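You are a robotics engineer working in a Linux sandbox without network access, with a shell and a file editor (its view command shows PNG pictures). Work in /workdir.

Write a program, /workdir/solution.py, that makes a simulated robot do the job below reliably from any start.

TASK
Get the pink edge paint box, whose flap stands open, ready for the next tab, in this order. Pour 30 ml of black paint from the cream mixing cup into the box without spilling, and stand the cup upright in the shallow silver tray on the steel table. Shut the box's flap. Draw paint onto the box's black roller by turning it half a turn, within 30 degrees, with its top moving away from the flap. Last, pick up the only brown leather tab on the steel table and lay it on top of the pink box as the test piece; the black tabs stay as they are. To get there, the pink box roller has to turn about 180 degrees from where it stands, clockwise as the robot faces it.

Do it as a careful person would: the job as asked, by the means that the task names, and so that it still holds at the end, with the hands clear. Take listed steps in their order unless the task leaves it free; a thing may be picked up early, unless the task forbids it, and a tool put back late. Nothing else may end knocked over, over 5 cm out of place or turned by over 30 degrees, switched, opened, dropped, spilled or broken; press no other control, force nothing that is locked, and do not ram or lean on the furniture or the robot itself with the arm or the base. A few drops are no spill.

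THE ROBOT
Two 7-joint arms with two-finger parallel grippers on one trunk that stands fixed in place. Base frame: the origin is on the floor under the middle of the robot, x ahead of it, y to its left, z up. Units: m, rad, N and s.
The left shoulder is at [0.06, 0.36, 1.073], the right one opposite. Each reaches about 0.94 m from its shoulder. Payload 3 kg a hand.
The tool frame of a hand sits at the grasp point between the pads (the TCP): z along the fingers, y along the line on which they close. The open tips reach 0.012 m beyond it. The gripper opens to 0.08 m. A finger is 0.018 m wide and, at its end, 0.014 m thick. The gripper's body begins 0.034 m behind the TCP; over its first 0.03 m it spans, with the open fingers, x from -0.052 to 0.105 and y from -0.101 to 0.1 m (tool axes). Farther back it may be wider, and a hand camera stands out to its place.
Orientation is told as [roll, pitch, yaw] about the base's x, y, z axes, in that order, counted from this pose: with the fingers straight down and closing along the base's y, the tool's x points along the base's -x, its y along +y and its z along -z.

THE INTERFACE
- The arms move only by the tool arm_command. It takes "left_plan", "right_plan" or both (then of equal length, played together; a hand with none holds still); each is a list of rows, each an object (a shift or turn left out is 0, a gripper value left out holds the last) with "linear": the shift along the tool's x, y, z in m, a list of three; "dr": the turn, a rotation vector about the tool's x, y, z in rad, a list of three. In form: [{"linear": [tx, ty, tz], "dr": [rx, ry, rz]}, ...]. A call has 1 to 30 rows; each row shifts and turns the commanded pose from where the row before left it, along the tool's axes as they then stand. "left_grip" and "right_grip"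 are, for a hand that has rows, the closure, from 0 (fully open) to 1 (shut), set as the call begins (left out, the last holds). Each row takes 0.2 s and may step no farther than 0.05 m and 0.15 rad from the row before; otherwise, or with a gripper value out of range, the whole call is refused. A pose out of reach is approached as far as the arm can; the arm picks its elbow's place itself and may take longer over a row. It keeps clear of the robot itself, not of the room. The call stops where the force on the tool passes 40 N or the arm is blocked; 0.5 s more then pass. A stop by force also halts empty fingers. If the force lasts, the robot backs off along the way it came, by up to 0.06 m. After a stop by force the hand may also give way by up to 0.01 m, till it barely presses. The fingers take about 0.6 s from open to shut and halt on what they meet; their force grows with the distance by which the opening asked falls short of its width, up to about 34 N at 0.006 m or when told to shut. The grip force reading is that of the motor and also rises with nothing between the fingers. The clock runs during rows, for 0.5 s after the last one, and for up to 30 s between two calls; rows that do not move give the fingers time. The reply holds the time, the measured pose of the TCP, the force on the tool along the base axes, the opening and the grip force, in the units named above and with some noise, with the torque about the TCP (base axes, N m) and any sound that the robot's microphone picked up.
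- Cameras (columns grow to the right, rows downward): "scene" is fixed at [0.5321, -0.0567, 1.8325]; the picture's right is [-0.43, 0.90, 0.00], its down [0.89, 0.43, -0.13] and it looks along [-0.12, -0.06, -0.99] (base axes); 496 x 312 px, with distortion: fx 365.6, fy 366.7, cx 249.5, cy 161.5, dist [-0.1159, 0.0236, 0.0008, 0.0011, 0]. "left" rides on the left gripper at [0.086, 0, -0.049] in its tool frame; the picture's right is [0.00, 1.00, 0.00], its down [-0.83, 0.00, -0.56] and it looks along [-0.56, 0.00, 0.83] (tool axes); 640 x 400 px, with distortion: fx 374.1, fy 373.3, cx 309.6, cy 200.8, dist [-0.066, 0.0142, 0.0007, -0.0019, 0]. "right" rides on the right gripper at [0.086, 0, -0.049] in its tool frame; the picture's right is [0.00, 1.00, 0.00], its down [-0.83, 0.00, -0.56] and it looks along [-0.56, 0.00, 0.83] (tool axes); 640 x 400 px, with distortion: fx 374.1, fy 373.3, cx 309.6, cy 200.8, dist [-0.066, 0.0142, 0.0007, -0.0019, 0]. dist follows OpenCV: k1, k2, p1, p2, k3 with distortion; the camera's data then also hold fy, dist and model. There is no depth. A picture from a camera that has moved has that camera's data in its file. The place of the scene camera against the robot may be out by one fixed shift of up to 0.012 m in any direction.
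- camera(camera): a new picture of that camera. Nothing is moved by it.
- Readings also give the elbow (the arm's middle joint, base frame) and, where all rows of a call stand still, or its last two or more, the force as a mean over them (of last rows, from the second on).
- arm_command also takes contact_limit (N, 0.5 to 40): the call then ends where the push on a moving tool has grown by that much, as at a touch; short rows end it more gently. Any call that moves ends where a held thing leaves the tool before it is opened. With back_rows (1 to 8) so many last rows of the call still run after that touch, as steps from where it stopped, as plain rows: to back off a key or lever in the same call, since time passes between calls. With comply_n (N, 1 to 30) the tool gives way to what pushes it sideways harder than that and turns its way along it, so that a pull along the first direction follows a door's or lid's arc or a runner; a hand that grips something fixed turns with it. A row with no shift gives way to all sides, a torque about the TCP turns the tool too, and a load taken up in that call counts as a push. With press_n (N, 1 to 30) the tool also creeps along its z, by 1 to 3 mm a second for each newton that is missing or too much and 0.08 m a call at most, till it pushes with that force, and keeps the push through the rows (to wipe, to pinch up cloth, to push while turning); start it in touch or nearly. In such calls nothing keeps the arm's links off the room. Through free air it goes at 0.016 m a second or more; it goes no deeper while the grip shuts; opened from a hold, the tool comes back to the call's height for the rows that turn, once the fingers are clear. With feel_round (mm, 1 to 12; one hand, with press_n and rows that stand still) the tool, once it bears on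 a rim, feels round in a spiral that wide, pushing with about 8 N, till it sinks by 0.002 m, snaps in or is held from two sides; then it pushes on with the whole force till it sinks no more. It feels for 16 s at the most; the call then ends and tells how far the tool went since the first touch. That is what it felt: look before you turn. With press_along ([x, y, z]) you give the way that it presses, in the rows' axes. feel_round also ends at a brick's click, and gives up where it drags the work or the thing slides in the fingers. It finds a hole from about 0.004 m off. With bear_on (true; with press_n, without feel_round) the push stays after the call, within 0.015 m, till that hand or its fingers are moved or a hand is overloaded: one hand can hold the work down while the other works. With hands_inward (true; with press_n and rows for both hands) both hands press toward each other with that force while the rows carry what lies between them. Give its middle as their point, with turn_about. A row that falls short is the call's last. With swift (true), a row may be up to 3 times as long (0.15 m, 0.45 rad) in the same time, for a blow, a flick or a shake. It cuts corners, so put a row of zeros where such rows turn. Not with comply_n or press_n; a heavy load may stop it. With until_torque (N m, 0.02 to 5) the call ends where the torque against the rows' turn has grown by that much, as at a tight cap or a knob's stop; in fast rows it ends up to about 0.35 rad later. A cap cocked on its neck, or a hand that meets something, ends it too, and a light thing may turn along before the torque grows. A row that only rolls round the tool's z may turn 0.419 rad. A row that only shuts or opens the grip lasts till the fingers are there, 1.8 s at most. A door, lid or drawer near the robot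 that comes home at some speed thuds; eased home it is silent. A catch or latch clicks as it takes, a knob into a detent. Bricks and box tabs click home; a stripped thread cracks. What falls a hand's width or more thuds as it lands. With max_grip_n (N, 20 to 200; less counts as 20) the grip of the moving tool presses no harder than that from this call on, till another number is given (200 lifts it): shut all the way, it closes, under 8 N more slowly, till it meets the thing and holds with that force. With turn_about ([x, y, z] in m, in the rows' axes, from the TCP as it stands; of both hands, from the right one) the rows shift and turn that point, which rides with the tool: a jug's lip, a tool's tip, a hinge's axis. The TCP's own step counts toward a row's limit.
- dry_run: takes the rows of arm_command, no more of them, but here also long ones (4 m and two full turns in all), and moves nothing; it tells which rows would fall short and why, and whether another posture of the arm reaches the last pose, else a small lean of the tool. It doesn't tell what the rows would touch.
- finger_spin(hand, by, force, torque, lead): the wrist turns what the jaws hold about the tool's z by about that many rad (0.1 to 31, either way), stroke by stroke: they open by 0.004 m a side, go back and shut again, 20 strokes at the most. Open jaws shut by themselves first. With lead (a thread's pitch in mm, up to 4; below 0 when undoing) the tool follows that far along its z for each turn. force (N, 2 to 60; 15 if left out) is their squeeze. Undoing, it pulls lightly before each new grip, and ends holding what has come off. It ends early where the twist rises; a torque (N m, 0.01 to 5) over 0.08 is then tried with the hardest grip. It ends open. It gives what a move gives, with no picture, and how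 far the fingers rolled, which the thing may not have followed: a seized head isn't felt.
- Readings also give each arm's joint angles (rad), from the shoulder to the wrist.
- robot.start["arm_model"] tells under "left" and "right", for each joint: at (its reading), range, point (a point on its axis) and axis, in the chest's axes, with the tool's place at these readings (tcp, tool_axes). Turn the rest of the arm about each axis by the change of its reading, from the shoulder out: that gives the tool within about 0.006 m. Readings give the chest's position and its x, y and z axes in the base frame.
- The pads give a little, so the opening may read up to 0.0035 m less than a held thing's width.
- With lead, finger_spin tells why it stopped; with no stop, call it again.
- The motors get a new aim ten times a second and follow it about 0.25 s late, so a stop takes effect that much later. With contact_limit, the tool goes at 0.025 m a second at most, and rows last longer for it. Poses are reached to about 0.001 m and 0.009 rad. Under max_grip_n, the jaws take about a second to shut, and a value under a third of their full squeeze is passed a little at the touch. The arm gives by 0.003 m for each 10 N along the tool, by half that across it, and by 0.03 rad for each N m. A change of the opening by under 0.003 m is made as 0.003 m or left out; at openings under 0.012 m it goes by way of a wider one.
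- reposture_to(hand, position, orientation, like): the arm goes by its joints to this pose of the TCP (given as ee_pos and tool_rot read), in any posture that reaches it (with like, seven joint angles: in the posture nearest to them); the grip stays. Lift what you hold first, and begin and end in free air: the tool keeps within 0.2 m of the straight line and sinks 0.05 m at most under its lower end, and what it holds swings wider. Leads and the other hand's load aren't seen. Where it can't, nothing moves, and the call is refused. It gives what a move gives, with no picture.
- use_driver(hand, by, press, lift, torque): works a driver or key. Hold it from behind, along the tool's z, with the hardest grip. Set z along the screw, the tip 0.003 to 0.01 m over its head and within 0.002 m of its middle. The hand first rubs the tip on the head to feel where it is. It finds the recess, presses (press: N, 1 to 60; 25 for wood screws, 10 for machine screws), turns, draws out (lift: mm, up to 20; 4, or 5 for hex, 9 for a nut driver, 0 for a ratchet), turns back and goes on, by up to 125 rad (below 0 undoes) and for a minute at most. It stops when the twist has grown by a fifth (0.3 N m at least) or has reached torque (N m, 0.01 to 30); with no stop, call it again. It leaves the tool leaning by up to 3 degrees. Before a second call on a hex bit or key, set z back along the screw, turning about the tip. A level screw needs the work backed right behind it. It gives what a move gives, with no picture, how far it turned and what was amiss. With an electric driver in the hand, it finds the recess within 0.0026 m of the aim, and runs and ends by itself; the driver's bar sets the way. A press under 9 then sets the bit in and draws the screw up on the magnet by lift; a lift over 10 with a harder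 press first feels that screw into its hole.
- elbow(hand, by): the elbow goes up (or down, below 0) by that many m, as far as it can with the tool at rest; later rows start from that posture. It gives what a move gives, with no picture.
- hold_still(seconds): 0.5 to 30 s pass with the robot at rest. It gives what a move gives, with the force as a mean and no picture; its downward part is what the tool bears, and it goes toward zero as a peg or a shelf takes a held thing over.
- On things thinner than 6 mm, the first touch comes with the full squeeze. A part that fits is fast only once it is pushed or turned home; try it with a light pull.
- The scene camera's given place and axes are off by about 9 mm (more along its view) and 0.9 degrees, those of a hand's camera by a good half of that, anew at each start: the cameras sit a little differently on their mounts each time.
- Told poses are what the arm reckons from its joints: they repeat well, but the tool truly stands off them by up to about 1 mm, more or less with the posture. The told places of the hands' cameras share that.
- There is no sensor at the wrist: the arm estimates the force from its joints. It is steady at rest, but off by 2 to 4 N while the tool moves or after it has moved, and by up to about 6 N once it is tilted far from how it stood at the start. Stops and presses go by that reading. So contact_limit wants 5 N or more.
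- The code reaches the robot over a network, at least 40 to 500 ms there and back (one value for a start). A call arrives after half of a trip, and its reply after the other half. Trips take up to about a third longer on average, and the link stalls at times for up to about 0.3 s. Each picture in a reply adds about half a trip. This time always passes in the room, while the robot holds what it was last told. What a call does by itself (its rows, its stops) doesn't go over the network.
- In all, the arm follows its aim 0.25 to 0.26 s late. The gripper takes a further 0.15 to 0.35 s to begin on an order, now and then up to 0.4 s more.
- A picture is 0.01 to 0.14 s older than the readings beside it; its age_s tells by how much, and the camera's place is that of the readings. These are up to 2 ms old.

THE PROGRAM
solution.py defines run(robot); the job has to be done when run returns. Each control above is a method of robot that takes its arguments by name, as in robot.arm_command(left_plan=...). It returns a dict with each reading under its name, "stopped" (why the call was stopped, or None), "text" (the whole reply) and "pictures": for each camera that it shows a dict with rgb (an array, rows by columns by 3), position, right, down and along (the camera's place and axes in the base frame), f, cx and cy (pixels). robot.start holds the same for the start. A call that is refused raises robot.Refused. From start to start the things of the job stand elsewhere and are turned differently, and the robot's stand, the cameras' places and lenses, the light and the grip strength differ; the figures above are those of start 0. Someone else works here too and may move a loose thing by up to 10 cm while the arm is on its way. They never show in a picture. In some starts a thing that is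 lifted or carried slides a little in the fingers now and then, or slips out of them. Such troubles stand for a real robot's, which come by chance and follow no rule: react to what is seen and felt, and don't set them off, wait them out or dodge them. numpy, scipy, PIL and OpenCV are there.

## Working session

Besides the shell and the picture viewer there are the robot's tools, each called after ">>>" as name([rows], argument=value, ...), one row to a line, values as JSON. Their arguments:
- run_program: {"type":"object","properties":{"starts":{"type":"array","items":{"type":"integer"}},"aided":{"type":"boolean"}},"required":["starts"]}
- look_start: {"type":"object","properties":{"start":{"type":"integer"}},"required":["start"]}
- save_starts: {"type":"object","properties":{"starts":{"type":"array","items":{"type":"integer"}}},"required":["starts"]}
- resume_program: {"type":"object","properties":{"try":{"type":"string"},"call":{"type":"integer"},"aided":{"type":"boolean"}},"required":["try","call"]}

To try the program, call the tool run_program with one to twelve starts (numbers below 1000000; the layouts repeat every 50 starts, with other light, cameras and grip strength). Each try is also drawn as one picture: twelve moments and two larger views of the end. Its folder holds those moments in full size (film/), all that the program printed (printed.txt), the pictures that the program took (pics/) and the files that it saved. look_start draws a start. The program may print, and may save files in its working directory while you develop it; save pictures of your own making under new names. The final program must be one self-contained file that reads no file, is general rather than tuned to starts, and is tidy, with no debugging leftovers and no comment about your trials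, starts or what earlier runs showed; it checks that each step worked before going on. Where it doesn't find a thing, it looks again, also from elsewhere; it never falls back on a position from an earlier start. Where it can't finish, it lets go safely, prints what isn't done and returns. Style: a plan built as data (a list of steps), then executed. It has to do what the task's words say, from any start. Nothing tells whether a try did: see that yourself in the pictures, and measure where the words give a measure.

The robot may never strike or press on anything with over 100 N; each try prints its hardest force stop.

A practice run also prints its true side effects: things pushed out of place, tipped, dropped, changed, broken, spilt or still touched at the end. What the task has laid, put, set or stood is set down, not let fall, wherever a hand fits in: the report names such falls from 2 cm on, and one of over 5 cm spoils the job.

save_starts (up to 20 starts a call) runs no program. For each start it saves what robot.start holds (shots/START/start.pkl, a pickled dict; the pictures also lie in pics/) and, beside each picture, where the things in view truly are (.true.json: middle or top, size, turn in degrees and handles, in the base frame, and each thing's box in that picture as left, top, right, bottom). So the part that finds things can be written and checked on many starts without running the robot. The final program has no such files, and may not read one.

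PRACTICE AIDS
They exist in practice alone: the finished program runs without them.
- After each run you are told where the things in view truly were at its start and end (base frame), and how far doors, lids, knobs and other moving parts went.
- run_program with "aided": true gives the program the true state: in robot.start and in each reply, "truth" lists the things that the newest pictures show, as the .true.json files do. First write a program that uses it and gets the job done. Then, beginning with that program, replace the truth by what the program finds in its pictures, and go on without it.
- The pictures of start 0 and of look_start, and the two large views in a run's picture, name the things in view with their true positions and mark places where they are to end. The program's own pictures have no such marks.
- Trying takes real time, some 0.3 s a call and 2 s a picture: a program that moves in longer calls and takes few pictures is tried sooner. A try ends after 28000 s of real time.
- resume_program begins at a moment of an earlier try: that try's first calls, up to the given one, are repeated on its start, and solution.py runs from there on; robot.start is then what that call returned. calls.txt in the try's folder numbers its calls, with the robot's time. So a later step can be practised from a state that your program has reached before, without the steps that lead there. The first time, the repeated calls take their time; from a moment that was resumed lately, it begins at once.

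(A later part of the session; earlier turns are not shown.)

```bash
cd /workdir && python - <<'E'
import glob,re,numpy as np,math
for f in sorted(glob.glob('runs/0[3-6]*/log.txt')):
    last=None;az=None;pend=None;prev=''
    for l in open(f):
        m=re.match(r'l t=\S+ \[([^\]]*)\] az (-?\d+)',l)
        if m: az=float(m[2]); pos=np.array(m[1].split(),float)
        if l.startswith('  tab '):
            p=np.array(re.search(r'\[([^\]]*)\]',l)[1].split(),float); yaw=float(l.split(']')[1].split()[0])
            if pend:
                d=p-pend[0]; a=math.radians(pend[1]); print(pend[2],'ahead %.0f aside %.0f dyaw %.0f'%(1000*(d[0]*math.cos(a)+d[1]*math.sin(a)),1000*(-d[0]*math.sin(a)+d[1]*math.cos(a)),(yaw-pend[3]+90)%180-90)); pend=None
            last=p; ly=yaw
        if ('MISSED' in l or 'missed 0' in l or l.rstrip().endswith(' missed')) and 'poured' not in l and last is not None and last[2]<0.755 and '045' not in f:
            pend=(last,az,f[5:-8]+' '+' '.join(l.split()[:7])[:50]+' az%d'%az,ly)
    if pend: print(pend[2],'LOST from',pend[0])
E
```

```text
032_start14 pinch aside 0.001 MISSED opening 0.0246 TRUE az241 ahead -14 aside -3 dyaw -56
032_start16 pinch aside 0.001 MISSED opening 0.0251 TRUE az230 ahead 6 aside -1 dyaw 38
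032_start6 pinch aside 0.001 MISSED opening 0.0249 TRUE az37 ahead 288 aside -102 dyaw -81
032_start6 pinch aside 0.001 MISSED opening 0.0245 TRUE az116 ahead 0 aside -5 dyaw 1
032_start6 pinch aside -0.001 MISSED opening 0.0252 TRUE az117 LOST from [0.5751 0.2346 0.752 ]
033_start14 pinch aside 0.0 MISSED opening 0.0234 TRUE az61 ahead 1 aside -3 dyaw -24
033_start16 pinch aside 0.0 MISSED opening 0.0251 TRUE az49 ahead 39 aside 2 dyaw -27
033_start6 pinch aside 0.0 MISSED opening 0.0253 TRUE az37 ahead 73 aside -14 dyaw 39
035_start16 pinch aside 0.0 MISSED opening 0.0103 TRUE az160 ahead 0 aside -9 dyaw 1
035_start16 pinch aside 0.0 MISSED opening 0.0103 TRUE az161 ahead 0 aside -9 dyaw 1
041_start75 pinch aside 0.0 MISSED opening 0.0374 az70 ahead -1 aside 0 dyaw 0
043_start85 pinch aside 0.001 MISSED opening 0.0245 az102 ahead -3 aside 2 dyaw 70
043_start93 pinch aside -0.001 MISSED opening 0.0253 az109 ahead 2 aside 16 dyaw -1
044_start47 hold 14 missed az119 ahead -0 aside 21 dyaw -1
047_start47 pinch aside -0.001 MISSED opening 0.0251 az130 ahead 1 aside -8 dyaw 0
047_start97 pinch aside -0.001 MISSED opening 0.0398 az130 ahead -0 aside -1 dyaw 0
055_start200 pinch aside -0.001 MISSED opening 0.0252 az196 ahead 1 aside -6 dyaw -1
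055_start203 pinch aside 0.001 MISSED opening 0.0253 az95 ahead 23 aside -22 dyaw 0
055_start229 pinch aside 0.0 MISSED opening 0.0245 az61 ahead 0 aside -4 dyaw 0
058_start218 pinch aside -0.001 MISSED opening 0.038 az181 LOST from [0.3439 0.3322 0.752 ]
059_start32 hold C stop 0 q5 -0.9 missed az117 LOST from [0.3547 0.3412 0.752 ]
059_start33 hold A stop 0 q5 1.6 missed az181 ahead 3 aside -2 dyaw -89
059_start33 hold A stop 0 q5 1.6 missed az93 ahead 0 aside 22 dyaw -1
059_start33 hold D stop 0 q5 1.6 missed az92 ahead -0 aside 4 dyaw -1
059_start33 hold B stop 0 q5 1.6 missed az96 ahead -10 aside -8 dyaw -39
059_start33 hold C stop 0 q5 1.6 missed az56 ahead -2 aside -6 dyaw -15
059_start39 hold C stop 0 q5 1.5 missed az174 LOST from [0.3242 0.3776 0.752 ]
059_start40 hold D stop 0 q5 1.7 missed az96 ahead -1 aside -1 dyaw 1
059_start40 hold D stop 0 q5 1.7 missed az97 ahead 0 aside 0 dyaw 1
059_start40 hold D stop 0 q5 1.6 missed az98 ahead 1 aside -3 dyaw 0
059_start40 hold C stop 1 q5 1.6 missed az97 ahead -1 aside -1 dyaw 0
059_start44 hold D stop 1 q5 1.6 missed az190 ahead 0 aside -3 dyaw 7
059_start44 hold D stop 0 q5 1.6 missed az196 ahead 1 aside -0 dyaw -1
059_start44 hold C stop 1 q5 1.5 missed az23 ahead -1 aside -4 dyaw 0
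059_start49 hold B stop 0 q5 -0.3 missed az102 ahead -1 aside 5 dyaw -2
059_start49 hold D stop 0 q5 -0.4 missed az99 ahead -0 aside -2 dyaw 0
059_start49 hold B stop 0 q5 -0.4 missed az99 ahead -0 aside -1 dyaw -2
059_start49 hold A stop 0 q5 -0.9 missed az96 ahead -2 aside -7 dyaw 0
059_start49 hold C stop 0 q5 -0.8 missed az94 LOST from [0.3692 0.3305 0.752 ]
059_start9 hold C stop 0 q5 -0.4 missed az218 LOST from [0.498  0.3505 0.752 ]
061_start415 pinch aside -0.001 MISSED opening 0.0252 az121 ahead 1 aside -4 dyaw 0
062_start419 pinch aside 0.0 MISSED opening 0.0416 az82 ahead -0 aside -1 dyaw -2
062_start424 pinch aside -0.001 MISSED opening 0.0246 az127 LOST from [0.4165 0.1291 0.752 ]
062_start426 pinch aside -0.001 MISSED opening 0.0251 az178 ahead 0 aside 22 dyaw 0
062_start427 pinch aside 0.0 MISSED opening 0.0253 az107 ahead 12 aside -1 dyaw 50
062_start427 pinch aside 0.001 MISSED opening 0.0363 az157 ahead 1 aside 1 dyaw 1
062_start430 pinch aside -0.001 MISSED opening 0.0252 az181 ahead 1 aside 2 dyaw -2
062_start431 pinch aside 0.0 MISSED opening 0.0249 az71 ahead 2 aside -7 dyaw -1
063_start17 hold 1 missed 0.0252 az219 LOST from [0.8247 0.3585 0.752 ]
063_start26 hold 1 missed 0.0254 az110 LOST from [0.7741 0.3061 0.752 ]
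063_start27 hold 0 missed 0.0238 az106 ahead 20 aside 16 dyaw -26
```

```bash
cd /workdir && wc -l src/*.py && cat src/70_tab.py
```

```text
   71 src/10_head.py
  122 src/20_cam.py
  145 src/30_box.py
  122 src/35_cup.py
   63 src/40_things.py
  133 src/50_arm.py
  430 src/60_job.py
  275 src/70_tab.py
   49 src/90_run.py
 1410 total
# ---------------------------------------------------------------- the tab

TAB_V = 0.027
TAB_OPEN, TAB_PINCH = 0.042, 0.025
TAB_AHEAD = 0.004
FORK_PLAY = 11.0
FIRM_SEAT, LEVEL_SEAT = 0.0024, 0.003
CARRY_HEIGHT = TABLE + 0.04
LEAST_REACH, EASY_REACH = 0.26, 0.33
OUT_OF_THE_WAY = np.array([0.33, 0.72, 1.15])


def look_for_tab(job):
    arm = job.left
    sweep = [job.box.top + [ahead, aside, 0] for ahead, aside in ((0.08, 0.36), (0.08, 0.12), (0.3, 0.36), (0.3, 0.12))]
    for place in ([job.tab.middle] if job.tab else []) + sweep:
        middle = np.array([max(place[0], 0.36), place[1], TABLE + TAB_THICKNESS])
        arm.rise_to(0.9)
        arm.roam(arm.viewpoint(middle, 0.4, 170, 30))
        tabs = brown_tabs(arm.look(), middle, 0.35, 0.001)
        if tabs:
            return tabs[0]
    raise Trouble("the brown tab is not to be seen")


def reach_to(place):
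    return np.linalg.norm((place - SHOULDER["left"])[:2])


def sight_tab(job):
    """Measure the tab from close by, following it if it has been moved. Returns the picture."""
    arm = job.left
    for _ in range(4):
        tab = job.tab or look_for_tab(job)
        arm.rise_to(tab.middle[2] + 0.08)
        azimuths = tab_azimuths(job, tab) if reach_to(tab.middle) > LEAST_REACH else []
        arm.roam(arm.viewpoint(tab.middle, 0.2, azimuths[0] if azimuths else 180.0, 20))
        view = arm.look()
        seen = brown_tabs(view, tab.middle, 0.12)
        job.tab = seen[0] if seen else look_for_tab(job)
        if seen and np.linalg.norm(job.tab.middle - tab.middle) < 0.02:
            #DBG
            LOG(f"  tab {job.tab.middle.round(4)} {job.tab.yaw:.0f} {TRUE(job, 'leather tab', job.tab.middle)}")
            #END
            return view
    raise Trouble("the tab does not stay in its place")


def tab_lies_higher(job, view):
    """Whether a second, steeper picture shows the tab higher than was thought, as on the rag. If so, that is noted."""
    arm = job.left
    arm.roam(arm.viewpoint(job.tab.middle, 0.25, arm.azimuth, -10))
    steep = arm.look()
    for tab in brown_tabs(steep, job.tab.middle, 0.06)[:1]:
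        rays = np.c_[job.tab.middle - view.position, steep.position - tab.middle]
        place = view.position + rays[:, 0] * np.linalg.lstsq(rays, steep.position - view.position, rcond=None)[0][0]
        #DBG
        LOG(f"  free? {place.round(4)} {TRUE(job, 'leather tab', place)}")
        #END
        if 0.004 < place[2] - job.tab.middle[2] < 0.03:
            job.tab = replace(job.tab, middle=place)
            return True
    return False


def beside_box(job, place, azimuth):
    """Whether the gripper's body keeps off the box, with the fingertips on the table there."""
    body = place + block((-0.062, 0.11), (-0.106, 0.106), [0.0]) @ hand_axes(azimuth, 0.0).T
    box = job.box.place(block((-0.056, 0.056), (-0.066, 0.066), [0.0]))
    return cv2.intersectConvexConvex(*(cv2.convexHull(np.float32(1000 * p[:, :2])) for p in (body, box)))[0] <= 0


def tab_azimuths(job, tab, twist=0.0):
    """The azimuths, the best first, at which the fingers close on the tab's two ends, or twisted from there."""
    easy = bearing(tab.middle - SHOULDER["left"]) + 135
    swings = sorted((wrap(tab.yaw + side + twist - easy) for side in (90, -90)), key=abs)
    return [easy + swing for swing in swings if abs(swing) < 145 and beside_box(job, tab.middle, easy + swing)]


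def push_tab_ahead(job):
    """With the right hand, push a tab that lies too near the left shoulder to where that hand can stand over it."""
    def poses(*offsets):
        return [(job.tab.middle + TIP * UP + offset, 360.0, 0.0) for offset in offsets]

    arm, way, behind = job.right, EASY_REACH - reach_to(job.tab.middle), -0.03
    job.left.rise_to(0.95)
    job.left.roam((OUT_OF_THE_WAY, 200.0, 0.0))
    try:
        arm.reach(*poses([0.1, -0.12, 0.15], [0.04, 0, 0.025], [behind, 0, 0.025]), opening=0.004)
        if not arm.go(*poses([behind, 0, 0.003]), contact_limit=TOUCH + 2):
            arm.lower_to_touch(arm.aim[2] - 0.009, speed=0.004)
        arm.go((arm.aim + [way + 0.013, 0, 0.0003], 360.0, 0.0), contact_limit=2 * TOUCH)
        arm.go((arm.aim + [-0.004, 0, 0.002], 360.0, 0.0), arm.raised(0.025), speed=0.04)
    finally:
        arm.go(*poses([0.1, -0.12, 0.15]))
        watch_box(job, arm)
    job.tab = replace(job.tab, middle=job.tab.middle + [way, 0, 0])
    #DBG
    LOG(f"  free pushed {TRUE(job, 'leather tab', job.tab.middle)}")
    #END
    park(job.left)


def stand_round_tab(job, twist=0.0, opening=TAB_OPEN, ahead=TAB_AHEAD):
    """Lower the open fingers on both sides of the tab. Returns whether they got down to it; if not, they rise again."""
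    arm, middle = job.left, job.tab.middle
    for azimuth in tab_azimuths(job, job.tab, twist)[:1]:
        over = (middle - ahead * heading(azimuth) + (TIP + 0.075) * UP, azimuth, 0.0)
        arm.reach(over, opening=opening)
        if not arm.go(arm.raised(-0.072), contact_limit=TOUCH + 2):
            arm.lower_to_touch(middle[2] + TIP - 0.006, speed=0.004)
        if arm.aim[2] - TIP < middle[2] + (0.002 if middle[2] > TABLE + 0.005 else -0.0007):
            return True
        #DBG
        LOG(f"  free blocked {azimuth:.0f} twist {twist} at {arm.aim[2] - TIP:.4f}")
        #END
        arm.go(over)
    return False


def turn_tab_clear(job):
    """Feel for a way in which the fingers have room, and turn the tab's ends there. Returns whether there is one."""
    arm = job.left
    twist = next((twist for twist in (45, -45, 90, 22, -22, 68, -68) if stand_round_tab(job, twist)), None)
    if twist is None:
        return False
    arm.go(arm.raised(0.075))
    if not stand_round_tab(job, 90, TAB_SIZE[1] + 0.009, 0.0):
        return False
    place, azimuth, lean = arm.raised(0.0003)
    swings = np.linspace(0, twist + math.copysign(FORK_PLAY, twist), 6)
    free = all(beside_box(job, place, azimuth + swing) for swing in swings)
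    if free:
        arm.go(*[(place, azimuth, lean)] * 4, opening=TAB_SIZE[1] + 0.003)
        arm.go((place, azimuth + swings[-1], lean), spin=20)
        arm.wait(0.6, opening=TAB_SIZE[1] + 0.007)
        job.tab = replace(job.tab, yaw=job.tab.yaw + twist)
    arm.go(arm.raised(0.02), speed=0.04)
    #DBG
    LOG(f"  free turned by {twist} {TRUE(job, 'leather tab', job.tab.middle)}")
    #END
    return free


def straddle_tab(job):
    """Find the tab and stand the fingertips at its two ends, making room for them if need be."""
    for _ in range(5):
        view = sight_tab(job)
        if reach_to(job.tab.middle) < LEAST_REACH:
            push_tab_ahead(job)
        elif stand_round_tab(job) or stand_round_tab(job, ahead=-0.005):
            return
        elif not tab_lies_higher(job, view) and not turn_tab_clear(job):
            break
    job.tab = None
    raise Trouble("the fingers find no room round the tab")


def tab_ends(job):
    """The heights over the fingertips of the tab's two ends, as told by its edge that faces the hand's camera."""
    arm = job.left
    view, axes = arm.look(), hand_axes(arm.azimuth, 0.0)
    warmth = (view.rgb[..., 0] - view.rgb[..., 2]) / (view.rgb.sum(-1) + 30)
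    heights, sides = np.arange(-0.005, 0.011, 0.0001), np.linspace(0.003, 0.007, 12)
    edges = block([TAB_SIZE[1] / 2], np.r_[-sides, sides], TIP - heights) @ axes.T
    pixels = view.project(arm.measured()[0] + job.tab_ahead * heading(arm.azimuth) + edges)
    profiles = map_coordinates(warmth, pixels.T[::-1], order=1, mode="nearest").reshape(2, len(sides), -1).mean(1)
    halves = heights[gaussian_filter1d(profiles, 13, order=1, mode="nearest").argmax(1)]
    return halves.mean() + (halves - halves.mean()) * TAB_SIZE[0] / 2 / sides.mean()


def holds_tab(job):
    return abs(job.left.read("opening") - TAB_SIZE[0]) < 0.003


def pinch_tab(job, least_seat, most_slant):
    """Pinch the tab and lift it a little, anew while it hangs askew or at the very tips. Returns whether it holds."""
    arm = job.left
    place, azimuth, lean = arm.raised(0.0001)
    job.tab_ahead = (job.tab.middle - place) @ heading(azimuth)
    for aside in (0.0, 0.001, -0.001, 0.0):
        arm.go((place + aside * heading(azimuth + 90), azimuth, lean))
        lying = np.clip(tab_ends(job).mean(), -0.001, 0.0015)
        arm.wait(1.0, opening=TAB_PINCH, max_grip_n=200)
        arm.go(arm.raised(0.011), speed=0.03)
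        if not holds_tab(job):
            #DBG
            LOG(f"  pinch aside {aside} MISSED opening {arm.read('opening')} {TRUE(job, 'leather tab', arm.measured()[0] - TIP * UP)}")
            #END
            break
        ends = tab_ends(job) - lying
        #DBG
        LOG(f"  pinch tips {place[2] - TIP:.4f} aside {aside} lying {1000 * lying:.1f} ends {np.sort(1000 * ends).round(1)} opening {arm.read('opening')} {TRUE(job, 'leather tab', arm.measured()[0] - TIP * UP)}")
        #END
        if ends.min() > least_seat and np.ptp(ends) < most_slant:
            return True
        arm.lower_to_touch(place[2] + 0.0007)
        arm.wait(0.6, opening=TAB_OPEN)
    arm.wait(0.6, opening=TAB_OPEN)
    return False


def pick_up_tab(job):
    for demands in [(FIRM_SEAT, LEVEL_SEAT)] * 6 + [(FIRM_SEAT / 2, LEVEL_SEAT)] * 2 + [(-math.inf, math.inf)]:
        straddle_tab(job)
        if pinch_tab(job, *demands):
            return
    raise Trouble("the tab cannot be taken")


def set_tab_down(job, z):
    """Lower the held tab until the fingers meet a top at the height z, and let go of it."""
    arm = job.left
    if not arm.lower_to_touch(z + TIP - 0.005, speed=0.004):
        raise Trouble("nothing was met under the tab")
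    #DBG
    LOG(f"  laying at {arm.aim.round(4)} opening {arm.read('opening')}")
    #END
    arm.go(arm.raised(0.0005))
    arm.wait(0.8, opening=TAB_OPEN)
    arm.go(arm.raised(0.015), speed=0.04)


def lay_tab(job):
    def over(v, z):
        place, azimuth, lean = fingertips(job, arm, v, z, 90.0)
        return place - job.tab_ahead * heading(azimuth), azimuth, lean

    arm = job.left
    if not holds_tab(job):
        pick_up_tab(job)
    if box_shift(job, job.right, 0.006) == math.inf:
        hover_over_box(job, arm, TAB_V, 90.0, speed=0.12)
    else:
        lifted = arm.raised(max(0.0, CARRY_HEIGHT + TIP - arm.aim[2]))
        arm.reach(lifted, over(0.18, 0.012), over(TAB_V, 0.012), speed=0.22, spin=42)
    #DBG
    arm.look()
    LOG(f"  carried {TRUE(job, 'leather tab', arm.measured()[0] - TIP * UP)}")
    #END
    arm.reach(over(TAB_V, 0.005), speed=0.06)
    if holds_tab(job):
        set_tab_down(job, BOX_TOP)
    arm.go(over(TAB_V - 0.02, 0.08), speed=0.1)
    tabs = brown_tabs(arm.look(), job.box.at(0, TAB_V, TAB_THICKNESS), 0.05)
    #DBG
    LOG(f"  laid {tabs and TRUE(job, 'leather tab', tabs[0].middle)}")
    #END
    if not tabs:
        raise Trouble("the tab is not seen on the box")
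    park(arm)


def let_go(job):
    """Put back what the hands hold, and take them clear."""
    def cup():
        job.right.rise_to(0.95, speed=0.08)
        job.right.go(carrying(job, job.cup_stood.rim + 0.11 * UP, CUP_AZIMUTH), speed=0.1, spin=10)
        set_cup_down(job, job.cup_stood.foot, CUP_AZIMUTH)

    def tab():
        azimuth = (tab_azimuths(job, job.tab) or [job.left.azimuth])[0]
        job.left.rise_to(BOX_TOP + 0.04)
        job.left.go(*[(job.tab.middle + above * UP, azimuth, 0.0) for above in (0.09, 0.03)], speed=0.1)
        set_tab_down(job, TABLE)

    for needed, action in ((holds_cup(job), cup), (job.tab and holds_tab(job), tab),
                           (True, lambda: park(job.right)), (True, lambda: park(job.left))):
        try:
            if needed:
                action()
        except (Trouble, job.robot.Refused) as trouble:
            print(f"Trying to let go: {trouble}.")
```

```bash
cd /workdir && cat src/10_head.py src/90_run.py dev/build.py dev/lg.sh
```

```text
"""Ready the edge paint box: pour, stand the cup in the tray, shut the flap, turn the roller, lay the tab."""
import itertools
import math
from dataclasses import dataclass, replace

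import cv2
import numpy as np
from scipy.ndimage import gaussian_filter, gaussian_filter1d, map_coordinates
from scipy.optimize import brentq, least_squares
from scipy.spatial.transform import Rotation

UP = np.array([0.0, 0.0, 1.0])

# The robot. Lengths are in m and named angles in degrees.
FINGERS_DOWN = np.diag([-1.0, 1.0, -1.0])
SHOULDER = {"left": np.array([0.06, 0.36, 1.073]), "right": np.array([0.06, -0.36, 1.073])}
CAMERA_AT = np.array([0.086, 0.0, -0.049])
CAMERA_ALONG = np.array([-0.5623, 0.0, 0.827])
HAND_LENGTH, WRIST_OFFSET = 0.21, 0.088
EASY_STRETCH = (0.24, 0.68)
TIP = 0.012
FULL_OPENING = 0.08
TOUCH = 5.0
MOUNT_DOUBT = np.array([0.004, 0.004, 0.008, 0.01, 0.01, 0.01])

# The sizes of the things. On the box, u runs along the hinge and v from the roller to the fill opening.
TABLE = 0.75
BOX_TOP = 0.808
HINGE = np.array([0.0, 0.011, 0.001])
FLAP_OPEN = 115.0
ROLLER_V = -0.030
ROLLER_RADIUS = 0.0187
CUP_HEIGHT = 0.09
CUP_RADIUS = 0.036
CUP_WALL = 0.0015
CUP_FLOOR = 0.002
CUP_TAPER = 0.008 / CUP_HEIGHT
TRAY_SIZE = (0.18, 0.13)
TRAY_RIM = TABLE + 0.016
TAB_SIZE = (0.031, 0.016)
TAB_THICKNESS = 0.002

# The job.
DOSE = 30.0
ROLLER_TURN = 180.0


class Trouble(Exception):
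    """A step did not work."""


def turn(vector):
    return Rotation.from_rotvec(vector).as_matrix()


def heading(degrees):
    return np.array([math.cos(math.radians(degrees)), math.sin(math.radians(degrees)), 0.0])


def bearing(vector):
    return math.degrees(math.atan2(vector[1], vector[0]))


def wrap(degrees, period=360.0):
    return (degrees + period / 2) % period - period / 2


def hand_axes(azimuth, lean):
    """Tool axes with the hand's camera toward `azimuth` and the fingers leaning that way by `lean`."""
    return turn(UP * math.radians(azimuth - 180)) @ FINGERS_DOWN @ turn([0, math.radians(lean), 0])

# ---------------------------------------------------------------- the plan

PLAN = [
    ("find the box with the left hand's camera", survey_left, 3),
    ("find the box with the right hand's camera", survey_right, 3),
    ("pick up the cup", pick_up_cup, 4),
    ("pour 30 ml into the box", pour, 2),
    ("stand the cup in the tray", stand_cup_in_tray, 3),
    ("shut the flap", shut_flap, 3),
    ("turn the roller half a turn", turn_roller, 2),
    ("lay the brown tab on the box", lay_tab, 5),
]


def run(robot):
    job = Job(robot)
    for number, (title, step, tries) in enumerate(PLAN):
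        for _ in range(tries):
            try:
                #DBG
                LOG("STEP", title)
                #END
                step(job)
                break
            except (Trouble, robot.Refused) as trouble:
                print(f"Trying to {title}: {trouble}.")
        else:
            let_go(job)
            print("Not done: " + "; ".join(title for title, _, _ in PLAN[number:]) + ".")
            return
    print("Done.")
#DBG


def TRUE(job, name, place=None):
    readings = sorted([job.left.reading, job.right.reading], key=lambda r: r["time"])
    things = [t for t in readings[-1].get("truth") or [] if t["name"] == name]
    if not things:
        return ""
    if place is None:
        return f"TRUE {things[0].get('now')}"
    t = min(things, key=lambda t: np.linalg.norm(np.array(t["centre"]) - place))
    return f"TRUE err {(1000 * (place - t['centre'])).round(1)} yaw {t.get('yaw')} tilt {t.get('tilt')}"


def LOG(*words):
    with open("log.txt", "a") as f:
        print(*words, file=f)
#END
import sys,re,glob
# usage: build.py [final | extra-run-file]
arg=sys.argv[1] if len(sys.argv)>1 else ''
s=''.join(open(f).read() for f in sorted(glob.glob('/workdir/src/*.py')))
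if arg=='final':
    s=re.sub(r'[ ]*#DBG\n.*?#END\n','',s,flags=re.S)
else:
    s=s.replace('UP = np.array([0.0, 0.0, 1.0])','np.set_printoptions(suppress=True, linewidth=200)\nUP = np.array([0.0, 0.0, 1.0])',1)
    if arg and arg!='lib': s+='\n\n'+open(arg).read()
if arg=='lib': s+='\nLOG = print\n'
s=re.sub(r'\n{4,}','\n\n\n',s).rstrip()+'\n'
open('/workdir/dev/lib.py' if arg=='lib' else '/workdir/solution.py','w').write(s)
compile(s,'solution.py','exec')
#!/bin/bash
# lg.sh RUN "starts or *" pattern
for s in $2; do [ "$s" = all ] && s='*'; for d in /workdir/runs/$1_start$s; do echo "== $(basename $d)"; grep -E "$3" $d/log.txt | sed -E 's/ q \[[^]]*\]//; s/ +/ /g' | cut -c1-${W:-170}; done; done
```

```bash
cd /workdir && cat src/40_things.py src/50_arm.py src/20_cam.py
```

```text
# ---------------------------------------------------------------- the tray and the tab

@dataclass
class Flat:
    """Something flat: its middle and the heading of its long side."""
    middle: np.ndarray
    yaw: float


TRAY_YAWS = np.arange(0.0, 180.0, 3.0)
TRAY_SHAPES = [outline(np.array(TRAY_SIZE) - 0.003, 0.012, yaw) for yaw in TRAY_YAWS]


def silvery(view, tray):
    """Whether the inside is grey and about as bright as the steel round it, which the rag's is not."""
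    inside, round_it = (view.colours(tray.middle + outline(np.array(TRAY_SIZE) + grown, 0.02, tray.yaw)[0])
                        for grown in (-0.055, 0.05))
    if not len(inside) or not len(round_it):
        return False
    colour = np.median(inside, axis=0)
    return colour.mean() > 0.72 * np.median(round_it.mean(1)) and np.ptp(colour) < 0.3 * (colour.mean() + 20)


def rough_trays(view, middle, half, cell, least=0.6, hidden=None):
    rim = np.array([middle[0], middle[1], TRAY_RIM])
    matches = match_outlines(view, rim, half, cell, TRAY_SHAPES, hidden, count=5)
    #DBG
    LOG(f"  tray {[(round(s, 2), p[:2].round(3).tolist(), float(TRAY_YAWS[k])) for s, p, k in matches]}")
    #END
    trays = [Flat(place, TRAY_YAWS[k]) for score, place, k in matches if score > least]
    return [tray for tray in trays if silvery(view, tray)]


def brownness(rgb):
    red, green, blue = np.moveaxis(rgb, -1, 0)
    return np.minimum(1.5 * (red - green), np.minimum(red - blue, 5 * (green - blue) + 20)) / (red + 30)


def brown_tabs(view, middle, half, cell=0.0007):
    """The brown patches of a tab's size that lie at the height of `middle`, the brownest first."""
    colours, seen, places = view.level_map(middle, half, cell)
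    samples = view.rgb[::4, ::4].reshape(-1, 3)
    cast = np.median(samples / (samples.mean(1, keepdims=True) + 1), axis=0)
    brown = gaussian_filter(brownness(colours / np.clip(cast, 0.85, 1.15)), 1.0) * seen
    tabs = []
    for level in (0.1, 0.15, 0.2, 0.28, 0.36, 0.44):
        _, labels, stats, _ = cv2.connectedComponentsWithStats((brown > level).astype(np.uint8))
        for k in np.flatnonzero(np.abs(stats[:, 4] * cell ** 2 / (0.9 * np.prod(TAB_SIZE)) - 1) < 0.45):
            patch = labels == k
            points = places[patch]
            spreads, axes = np.linalg.eigh(np.cov(points[:, :2].T))
            misfit = np.abs(3.7 * np.sqrt(spreads[::-1]) / TAB_SIZE - 1).max()
            near, round_it = (cv2.dilate(patch.astype(np.uint8), np.ones((2 * round(margin / cell) + 1,) * 2))
                              for margin in (0.002, 0.006))
            contrast = np.median(brown[patch]) - np.median(brown[round_it > near])
            if misfit < 0.25 and contrast > 0.16 and seen[near > 0].all():
                tabs.append((contrast - misfit, Flat(points.mean(0), bearing(axes[:, 1]))))
    #DBG
    LOG(f"  tabs {[(round(float(s), 2), t.middle[:2].round(4).tolist(), round(t.yaw)) for s, t in sorted(tabs, key=lambda t: -t[0])[:4]]}")
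    #END
    return [tab for _, tab in sorted(tabs, key=lambda scored: -scored[0])]



# ---------------------------------------------------------------- arms

class Arm:
    """One arm. A pose is (TCP position, azimuth, lean), as in hand_axes; the azimuth does not wrap."""

    def __init__(self, robot, side):
        self.robot, self.side = robot, side
        self.reading = robot.start
        self.mount = np.zeros(6)
        self.aim, self.aim_axes = self.measured()
        self.azimuth, self.lean = 180.0, 0.0
        self.take_angles()

    def read(self, name):
        return self.reading[f"{self.side}_{name}"]

    def measured(self):
        turned = Rotation.from_euler("xyz", self.read("tool_rot")).as_matrix()
        return np.array(self.read("ee_pos")), turned @ FINGERS_DOWN

    def take_angles(self):
        ahead = np.cross(UP, self.aim_axes[:, 1])
        self.azimuth += wrap(bearing(ahead) - self.azimuth)
        self.lean = math.degrees(math.atan2(self.aim_axes[:, 2] @ ahead, -self.aim_axes[2, 2]))

    @property
    def pose(self):
        return self.aim.copy(), self.azimuth, self.lean

    def rows(self, poses, speed, spin):
        """Rows from the commanded pose through `poses`, at most `speed` m/s and `spin` degrees/s."""
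        rows, place, axes, before = [], self.aim, self.aim_axes, self.pose
        for pose in poses:
            swing = math.hypot(pose[1] - before[1], pose[2] - before[2])
            count = max(1, math.ceil(5 * max(np.linalg.norm(pose[0] - before[0]) / speed, swing / spin)))
            for share in np.arange(1, count + 1) / count:
                to, azimuth, lean = (a + share * (b - a) for a, b in zip(before, pose))
                to_axes = hand_axes(azimuth, lean)
                rows.append({"linear": (axes.T @ (to - place)).tolist(),
                             "dr": Rotation.from_matrix(axes.T @ to_axes).as_rotvec().tolist()})
                place, axes = to, to_axes
            before = pose
        return rows

    def go(self, *poses, speed=0.2, spin=35.0, opening=None, **options):
        """Move through the poses; returns why the move was stopped, or None."""
        rows = self.rows(poses, speed, spin)
        if opening is not None:
            options[f"{self.side}_grip"] = 1 - opening / FULL_OPENING
        calls = math.ceil(len(rows) / 30)
        for part in np.array_split(np.arange(len(rows)), calls):
            self.reading = self.robot.arm_command(**{f"{self.side}_plan": [rows[i] for i in part]}, **options)
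            if self.reading["stopped"]:
                break
        goal, self.azimuth, self.lean = poses[-1]
        goal_axes = hand_axes(self.azimuth, self.lean)
        place, axes = self.measured()
        twist = Rotation.from_matrix(goal_axes.T @ axes).as_rotvec()
        near = np.linalg.norm(place - goal) < 0.006 and np.linalg.norm(twist) < 0.03
        self.arrived = near and not self.reading["stopped"]
        #DBG
        LOG(f"{self.side[0]} t={self.reading['time']} {goal.round(4)} az {self.azimuth:.0f} ln {self.lean:.1f} err {(1000*(place-goal)).round(1)} {np.degrees(np.linalg.norm(twist)):.1f} F {self.read('contact_force')} op {self.read('opening')} q {np.round(self.read('joint angles'),2)} {'' if self.arrived else 'MISS ' + str(self.reading['stopped'])[:90]}")
        #END
        trust = 0.4 if self.arrived else 1.0
        self.aim, self.aim_axes = goal + trust * (place - goal), goal_axes @ turn(trust * twist)
        if not self.arrived:
            self.take_angles()
        return self.reading["stopped"]

    def reach(self, *poses, **options):
        """Move through the poses, and insist on arriving."""
        stopped = self.go(*poses, **options)
        if not self.arrived and not stopped:
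            stopped = self.go(poses[-1], **options)
        if not self.arrived:
            raise Trouble(f"the {self.side} hand did not get there ({stopped or 'out of reach'})")

    def raised(self, by):
        return self.aim + by * UP, self.azimuth, self.lean

    def rise_to(self, z, **options):
        if self.aim[2] < z:
            self.go(self.raised(z - self.aim[2]), **options)

    def wait(self, seconds, **options):
        self.go(*[self.pose] * round(5 * seconds), **options)

    def lower_to_touch(self, z, speed=0.015):
        """Go down, to z at the most. Returns the height at which something was met, or None."""
        met = self.go(self.raised(z - self.aim[2]), speed=speed, contact_limit=TOUCH)
        return self.measured()[0][2] if met else None

    def viewpoint(self, target, distance, azimuth, lean, aside=0.0):
        """The pose from which the hand's camera looks from that far at `target`, or `aside` of it."""
        return target - hand_axes(azimuth, lean) @ (CAMERA_ALONG * distance + CAMERA_AT - [0, aside, 0]), azimuth, lean

    def stretch(self, pose):
        """The way from the shoulder to the wrist at a pose."""
        along = hand_axes(*pose[1:])[:, 2]
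        way = pose[0] - HAND_LENGTH * along - SHOULDER[self.side]
        sideways = way - along * (way @ along)
        return way - WRIST_OFFSET * sideways / np.linalg.norm(sideways)

    def roam(self, pose):
        """Take the empty hand through free air to a pose, or as near as the arm gets with ease."""
        way = self.stretch(pose)
        length = np.linalg.norm(way)
        outwards = (np.clip(length, *EASY_STRETCH) - length) * length / (way[:2] @ way[:2])
        pose = (pose[0] + outwards * way * [1, 1, 0], *pose[1:])
        if not self.go(pose) and not self.arrived:
            self.unwind(pose)

    def unwind(self, pose):
        """Go by the joints, in an easy posture, to over a pose, and down to it."""
        place, azimuth, lean = np.array([*pose[0][:2], max(pose[0][2], 1.05)]), *pose[1:]
        turned = Rotation.from_matrix(hand_axes(azimuth, lean) @ FINGERS_DOWN).as_euler("xyz")
        swing = bearing(place - SHOULDER[self.side])
        like = [math.radians(abs(swing)), 0.0, 0.0, 2.0, 0.0, 1.2, 0.0]
        #DBG
        LOG("  UNWIND")
        #END
        self.reading = self.robot.reposture_to(hand=self.side, position=place.tolist(), orientation=turned.tolist(),
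                                               like=like)
        self.aim, self.aim_axes = self.measured()
        self.azimuth = azimuth
        self.take_angles()
        self.go(pose)

    def look(self):
        return View(self.robot.camera(camera=self.side)["pictures"][self.side], self.mount)



# ---------------------------------------------------------------- pictures

class View:
    """A picture with its camera; `mount` corrects the camera's shift and turn, in its own axes."""

    def __init__(self, picture, mount=np.zeros(6)):
        self.rgb = np.asarray(picture["rgb"], np.float32)
        u, _, vt = np.linalg.svd(np.column_stack([picture["right"], picture["down"], picture["along"]]))
        self.told = (np.array(picture["position"], float), u @ vt)
        self.focal = np.array([picture["f"], picture.get("fy", picture["f"])], float)
        self.middle = np.array([picture["cx"], picture["cy"]], float)
        self.dist = np.array(picture.get("dist", np.zeros(5)), float)
        self.remount(mount)

    def remount(self, mount):
        self.position = self.told[0] + self.told[1] @ mount[:3]
        self.axes = self.told[1] @ turn(mount[3:6])

    def project(self, points):
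        c = (np.asarray(points, float) - self.position) @ self.axes
        depth = np.maximum(c[..., 2], 1e-3)
        x, y = np.clip(c[..., 0] / depth, -1.5, 1.5), np.clip(c[..., 1] / depth, -1.5, 1.5)
        k1, k2, p1, p2, k3 = self.dist
        r2 = x * x + y * y
        gain = 1 + r2 * (k1 + r2 * (k2 + r2 * k3))
        bent = [x * gain + 2 * p1 * x * y + p2 * (r2 + 2 * x * x), y * gain + p1 * (r2 + 2 * y * y) + 2 * p2 * x * y]
        return np.stack(bent, -1) * self.focal + self.middle

    def on_level(self, pixels, z):
        """Where the rays of these pixels meet the height z."""
        lens = np.array([[self.focal[0], 0, self.middle[0]], [0, self.focal[1], self.middle[1]], [0, 0, 1]])
        flat = cv2.undistortPoints(np.asarray(pixels, float).reshape(-1, 1, 2), lens, self.dist).reshape(-1, 2)
        rays = np.c_[flat, np.ones(len(flat))] @ self.axes.T
        return self.position + rays * ((z - self.position[2]) / np.minimum(rays[:, 2:], -1e-3))

    def shows(self, pixels, margin=2):
        rows, columns = self.rgb.shape[:2]
        return ((pixels >= margin) & (pixels <= np.array([columns, rows]) - 1 - margin)).all(-1)

    def colours(self, points):
        """The colours at those of the points that are in the picture."""
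        pixels = self.project(points)
        columns, rows = pixels[self.shows(pixels)].round().astype(int).T
        return self.rgb[rows, columns]

    def level_map(self, middle, half, cell, hidden=None):
        """The picture laid flat at the height of `middle`, rows along x: colours, which are seen, places."""
        steps = np.arange(-round(half / cell), round(half / cell) + 1) * cell
        places = middle + np.stack(np.meshgrid(steps, steps, [0.0], indexing="ij"), -1)[:, :, 0]
        pixels = self.project(places).astype(np.float32)
        colours = cv2.remap(self.rgb, pixels[..., 0], pixels[..., 1], cv2.INTER_LINEAR, borderMode=cv2.BORDER_REPLICATE)
        seen = self.shows(pixels)
        if hidden is not None:
            seen &= cv2.remap(hidden, pixels[..., 0], pixels[..., 1], cv2.INTER_NEAREST) == 0
        return colours, seen, places


def across(image, pixels, normals, reach):
    """Profiles of an image through these pixels, along their normals, in half pixels."""
    spots = pixels[:, None] + np.arange(-reach, reach + 0.1, 0.5)[:, None] * normals[:, None]
    return map_coordinates(image, [spots[..., 1], spots[..., 0]], order=1, mode="nearest")


def slope(profiles):
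    return 2 * gaussian_filter1d(profiles, 1.5, axis=1, order=1, mode="nearest")


def strongest(profiles, pixels, normals):
    """The pixel, to a fraction, at which each profile is highest, and that height."""
    i = np.clip(profiles.argmax(1), 1, profiles.shape[1] - 2)
    a, b, c = (profiles[np.arange(len(i)), i + k] for k in (-1, 0, 1))
    steps = i + np.clip(0.5 * (a - c) / np.minimum(a - 2 * b + c, -1e-9), -1, 1) - profiles.shape[1] // 2
    return pixels + 0.5 * steps[:, None] * normals, b


def softened(errors, scale):
    """Errors whose squares grow only slowly beyond `scale`, so that strays count for little."""
    return np.sign(errors) * scale * np.sqrt(np.log1p((errors / scale) ** 2))


def outline(size, corner, yaw=0.0, count=120):
    """Evenly spread points and outward normals of a level rectangle with rounded corners."""
    angles = np.radians(np.arange(0.5, 361))
    rays = np.c_[np.cos(angles), np.sin(angles), 0 * angles]
    fine = corner * rays + np.sign(rays) * (np.r_[size, 0] / 2 - corner)
    way = np.r_[0, np.cumsum(np.linalg.norm(np.diff(fine, axis=0), axis=1))]
    spots = np.linspace(0, way[-1], count, endpoint=False)
    points, normals = (np.column_stack([np.interp(spots, way, c) for c in a.T]) for a in (fine, rays))
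    axes = turn(UP * math.radians(yaw))
    return points @ axes.T, normals @ axes.T


def circle(radius):
    return outline((2 * radius, 2 * radius), radius)


def match_outlines(view, middle, half, cell, shapes, hidden=None, count=1):
    """The places within `half` of `middle` where edges run along one of the shapes: (score, place, shape's index)."""
    border = max(np.abs(points).max() for points, _ in shapes) + 2 * cell
    colours, seen, places = view.level_map(middle, half + border, cell, hidden)
    logs = np.log(gaussian_filter(colours, (0.8, 0.8, 0)) + 20)
    layers = np.stack([logs.mean(-1), 2 * (logs[..., :2].mean(-1) - logs[..., 2])], -1)
    steps = np.gradient(layers, axis=0) + 1j * np.gradient(layers, axis=1)
    edges = seen * (steps ** 2).sum(-1) / ((np.abs(steps) ** 2).sum(-1) + 0.02 ** 2)
    size = 2 * round(half / cell) + 1
    first = (len(edges) - size) // 2
    scores = np.zeros((len(shapes), size, size), np.float32)
    real, imag = edges.real.astype(np.float32), edges.imag.astype(np.float32)
    for score, (points, normals) in zip(scores, shapes):
        for (i, j), (x, y) in zip(first + np.round(points[:, :2] / cell).astype(int), normals[:, :2]):
            score += (x * x - y * y) * real[i:i + size, j:j + size] + 2 * x * y * imag[i:i + size, j:j + size]
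        score /= len(points)
    best, places = scores.max(0), places[first:first + size, first:first + size]
    matches = []
    for _ in range(count):
        i, j = np.unravel_index(best.argmax(), best.shape)
        matches.append((float(best[i, j]), places[i, j], int(scores[:, i, j].argmax())))
        best[np.linalg.norm(places - places[i, j], axis=-1) < 0.03] = -1
    return matches
```

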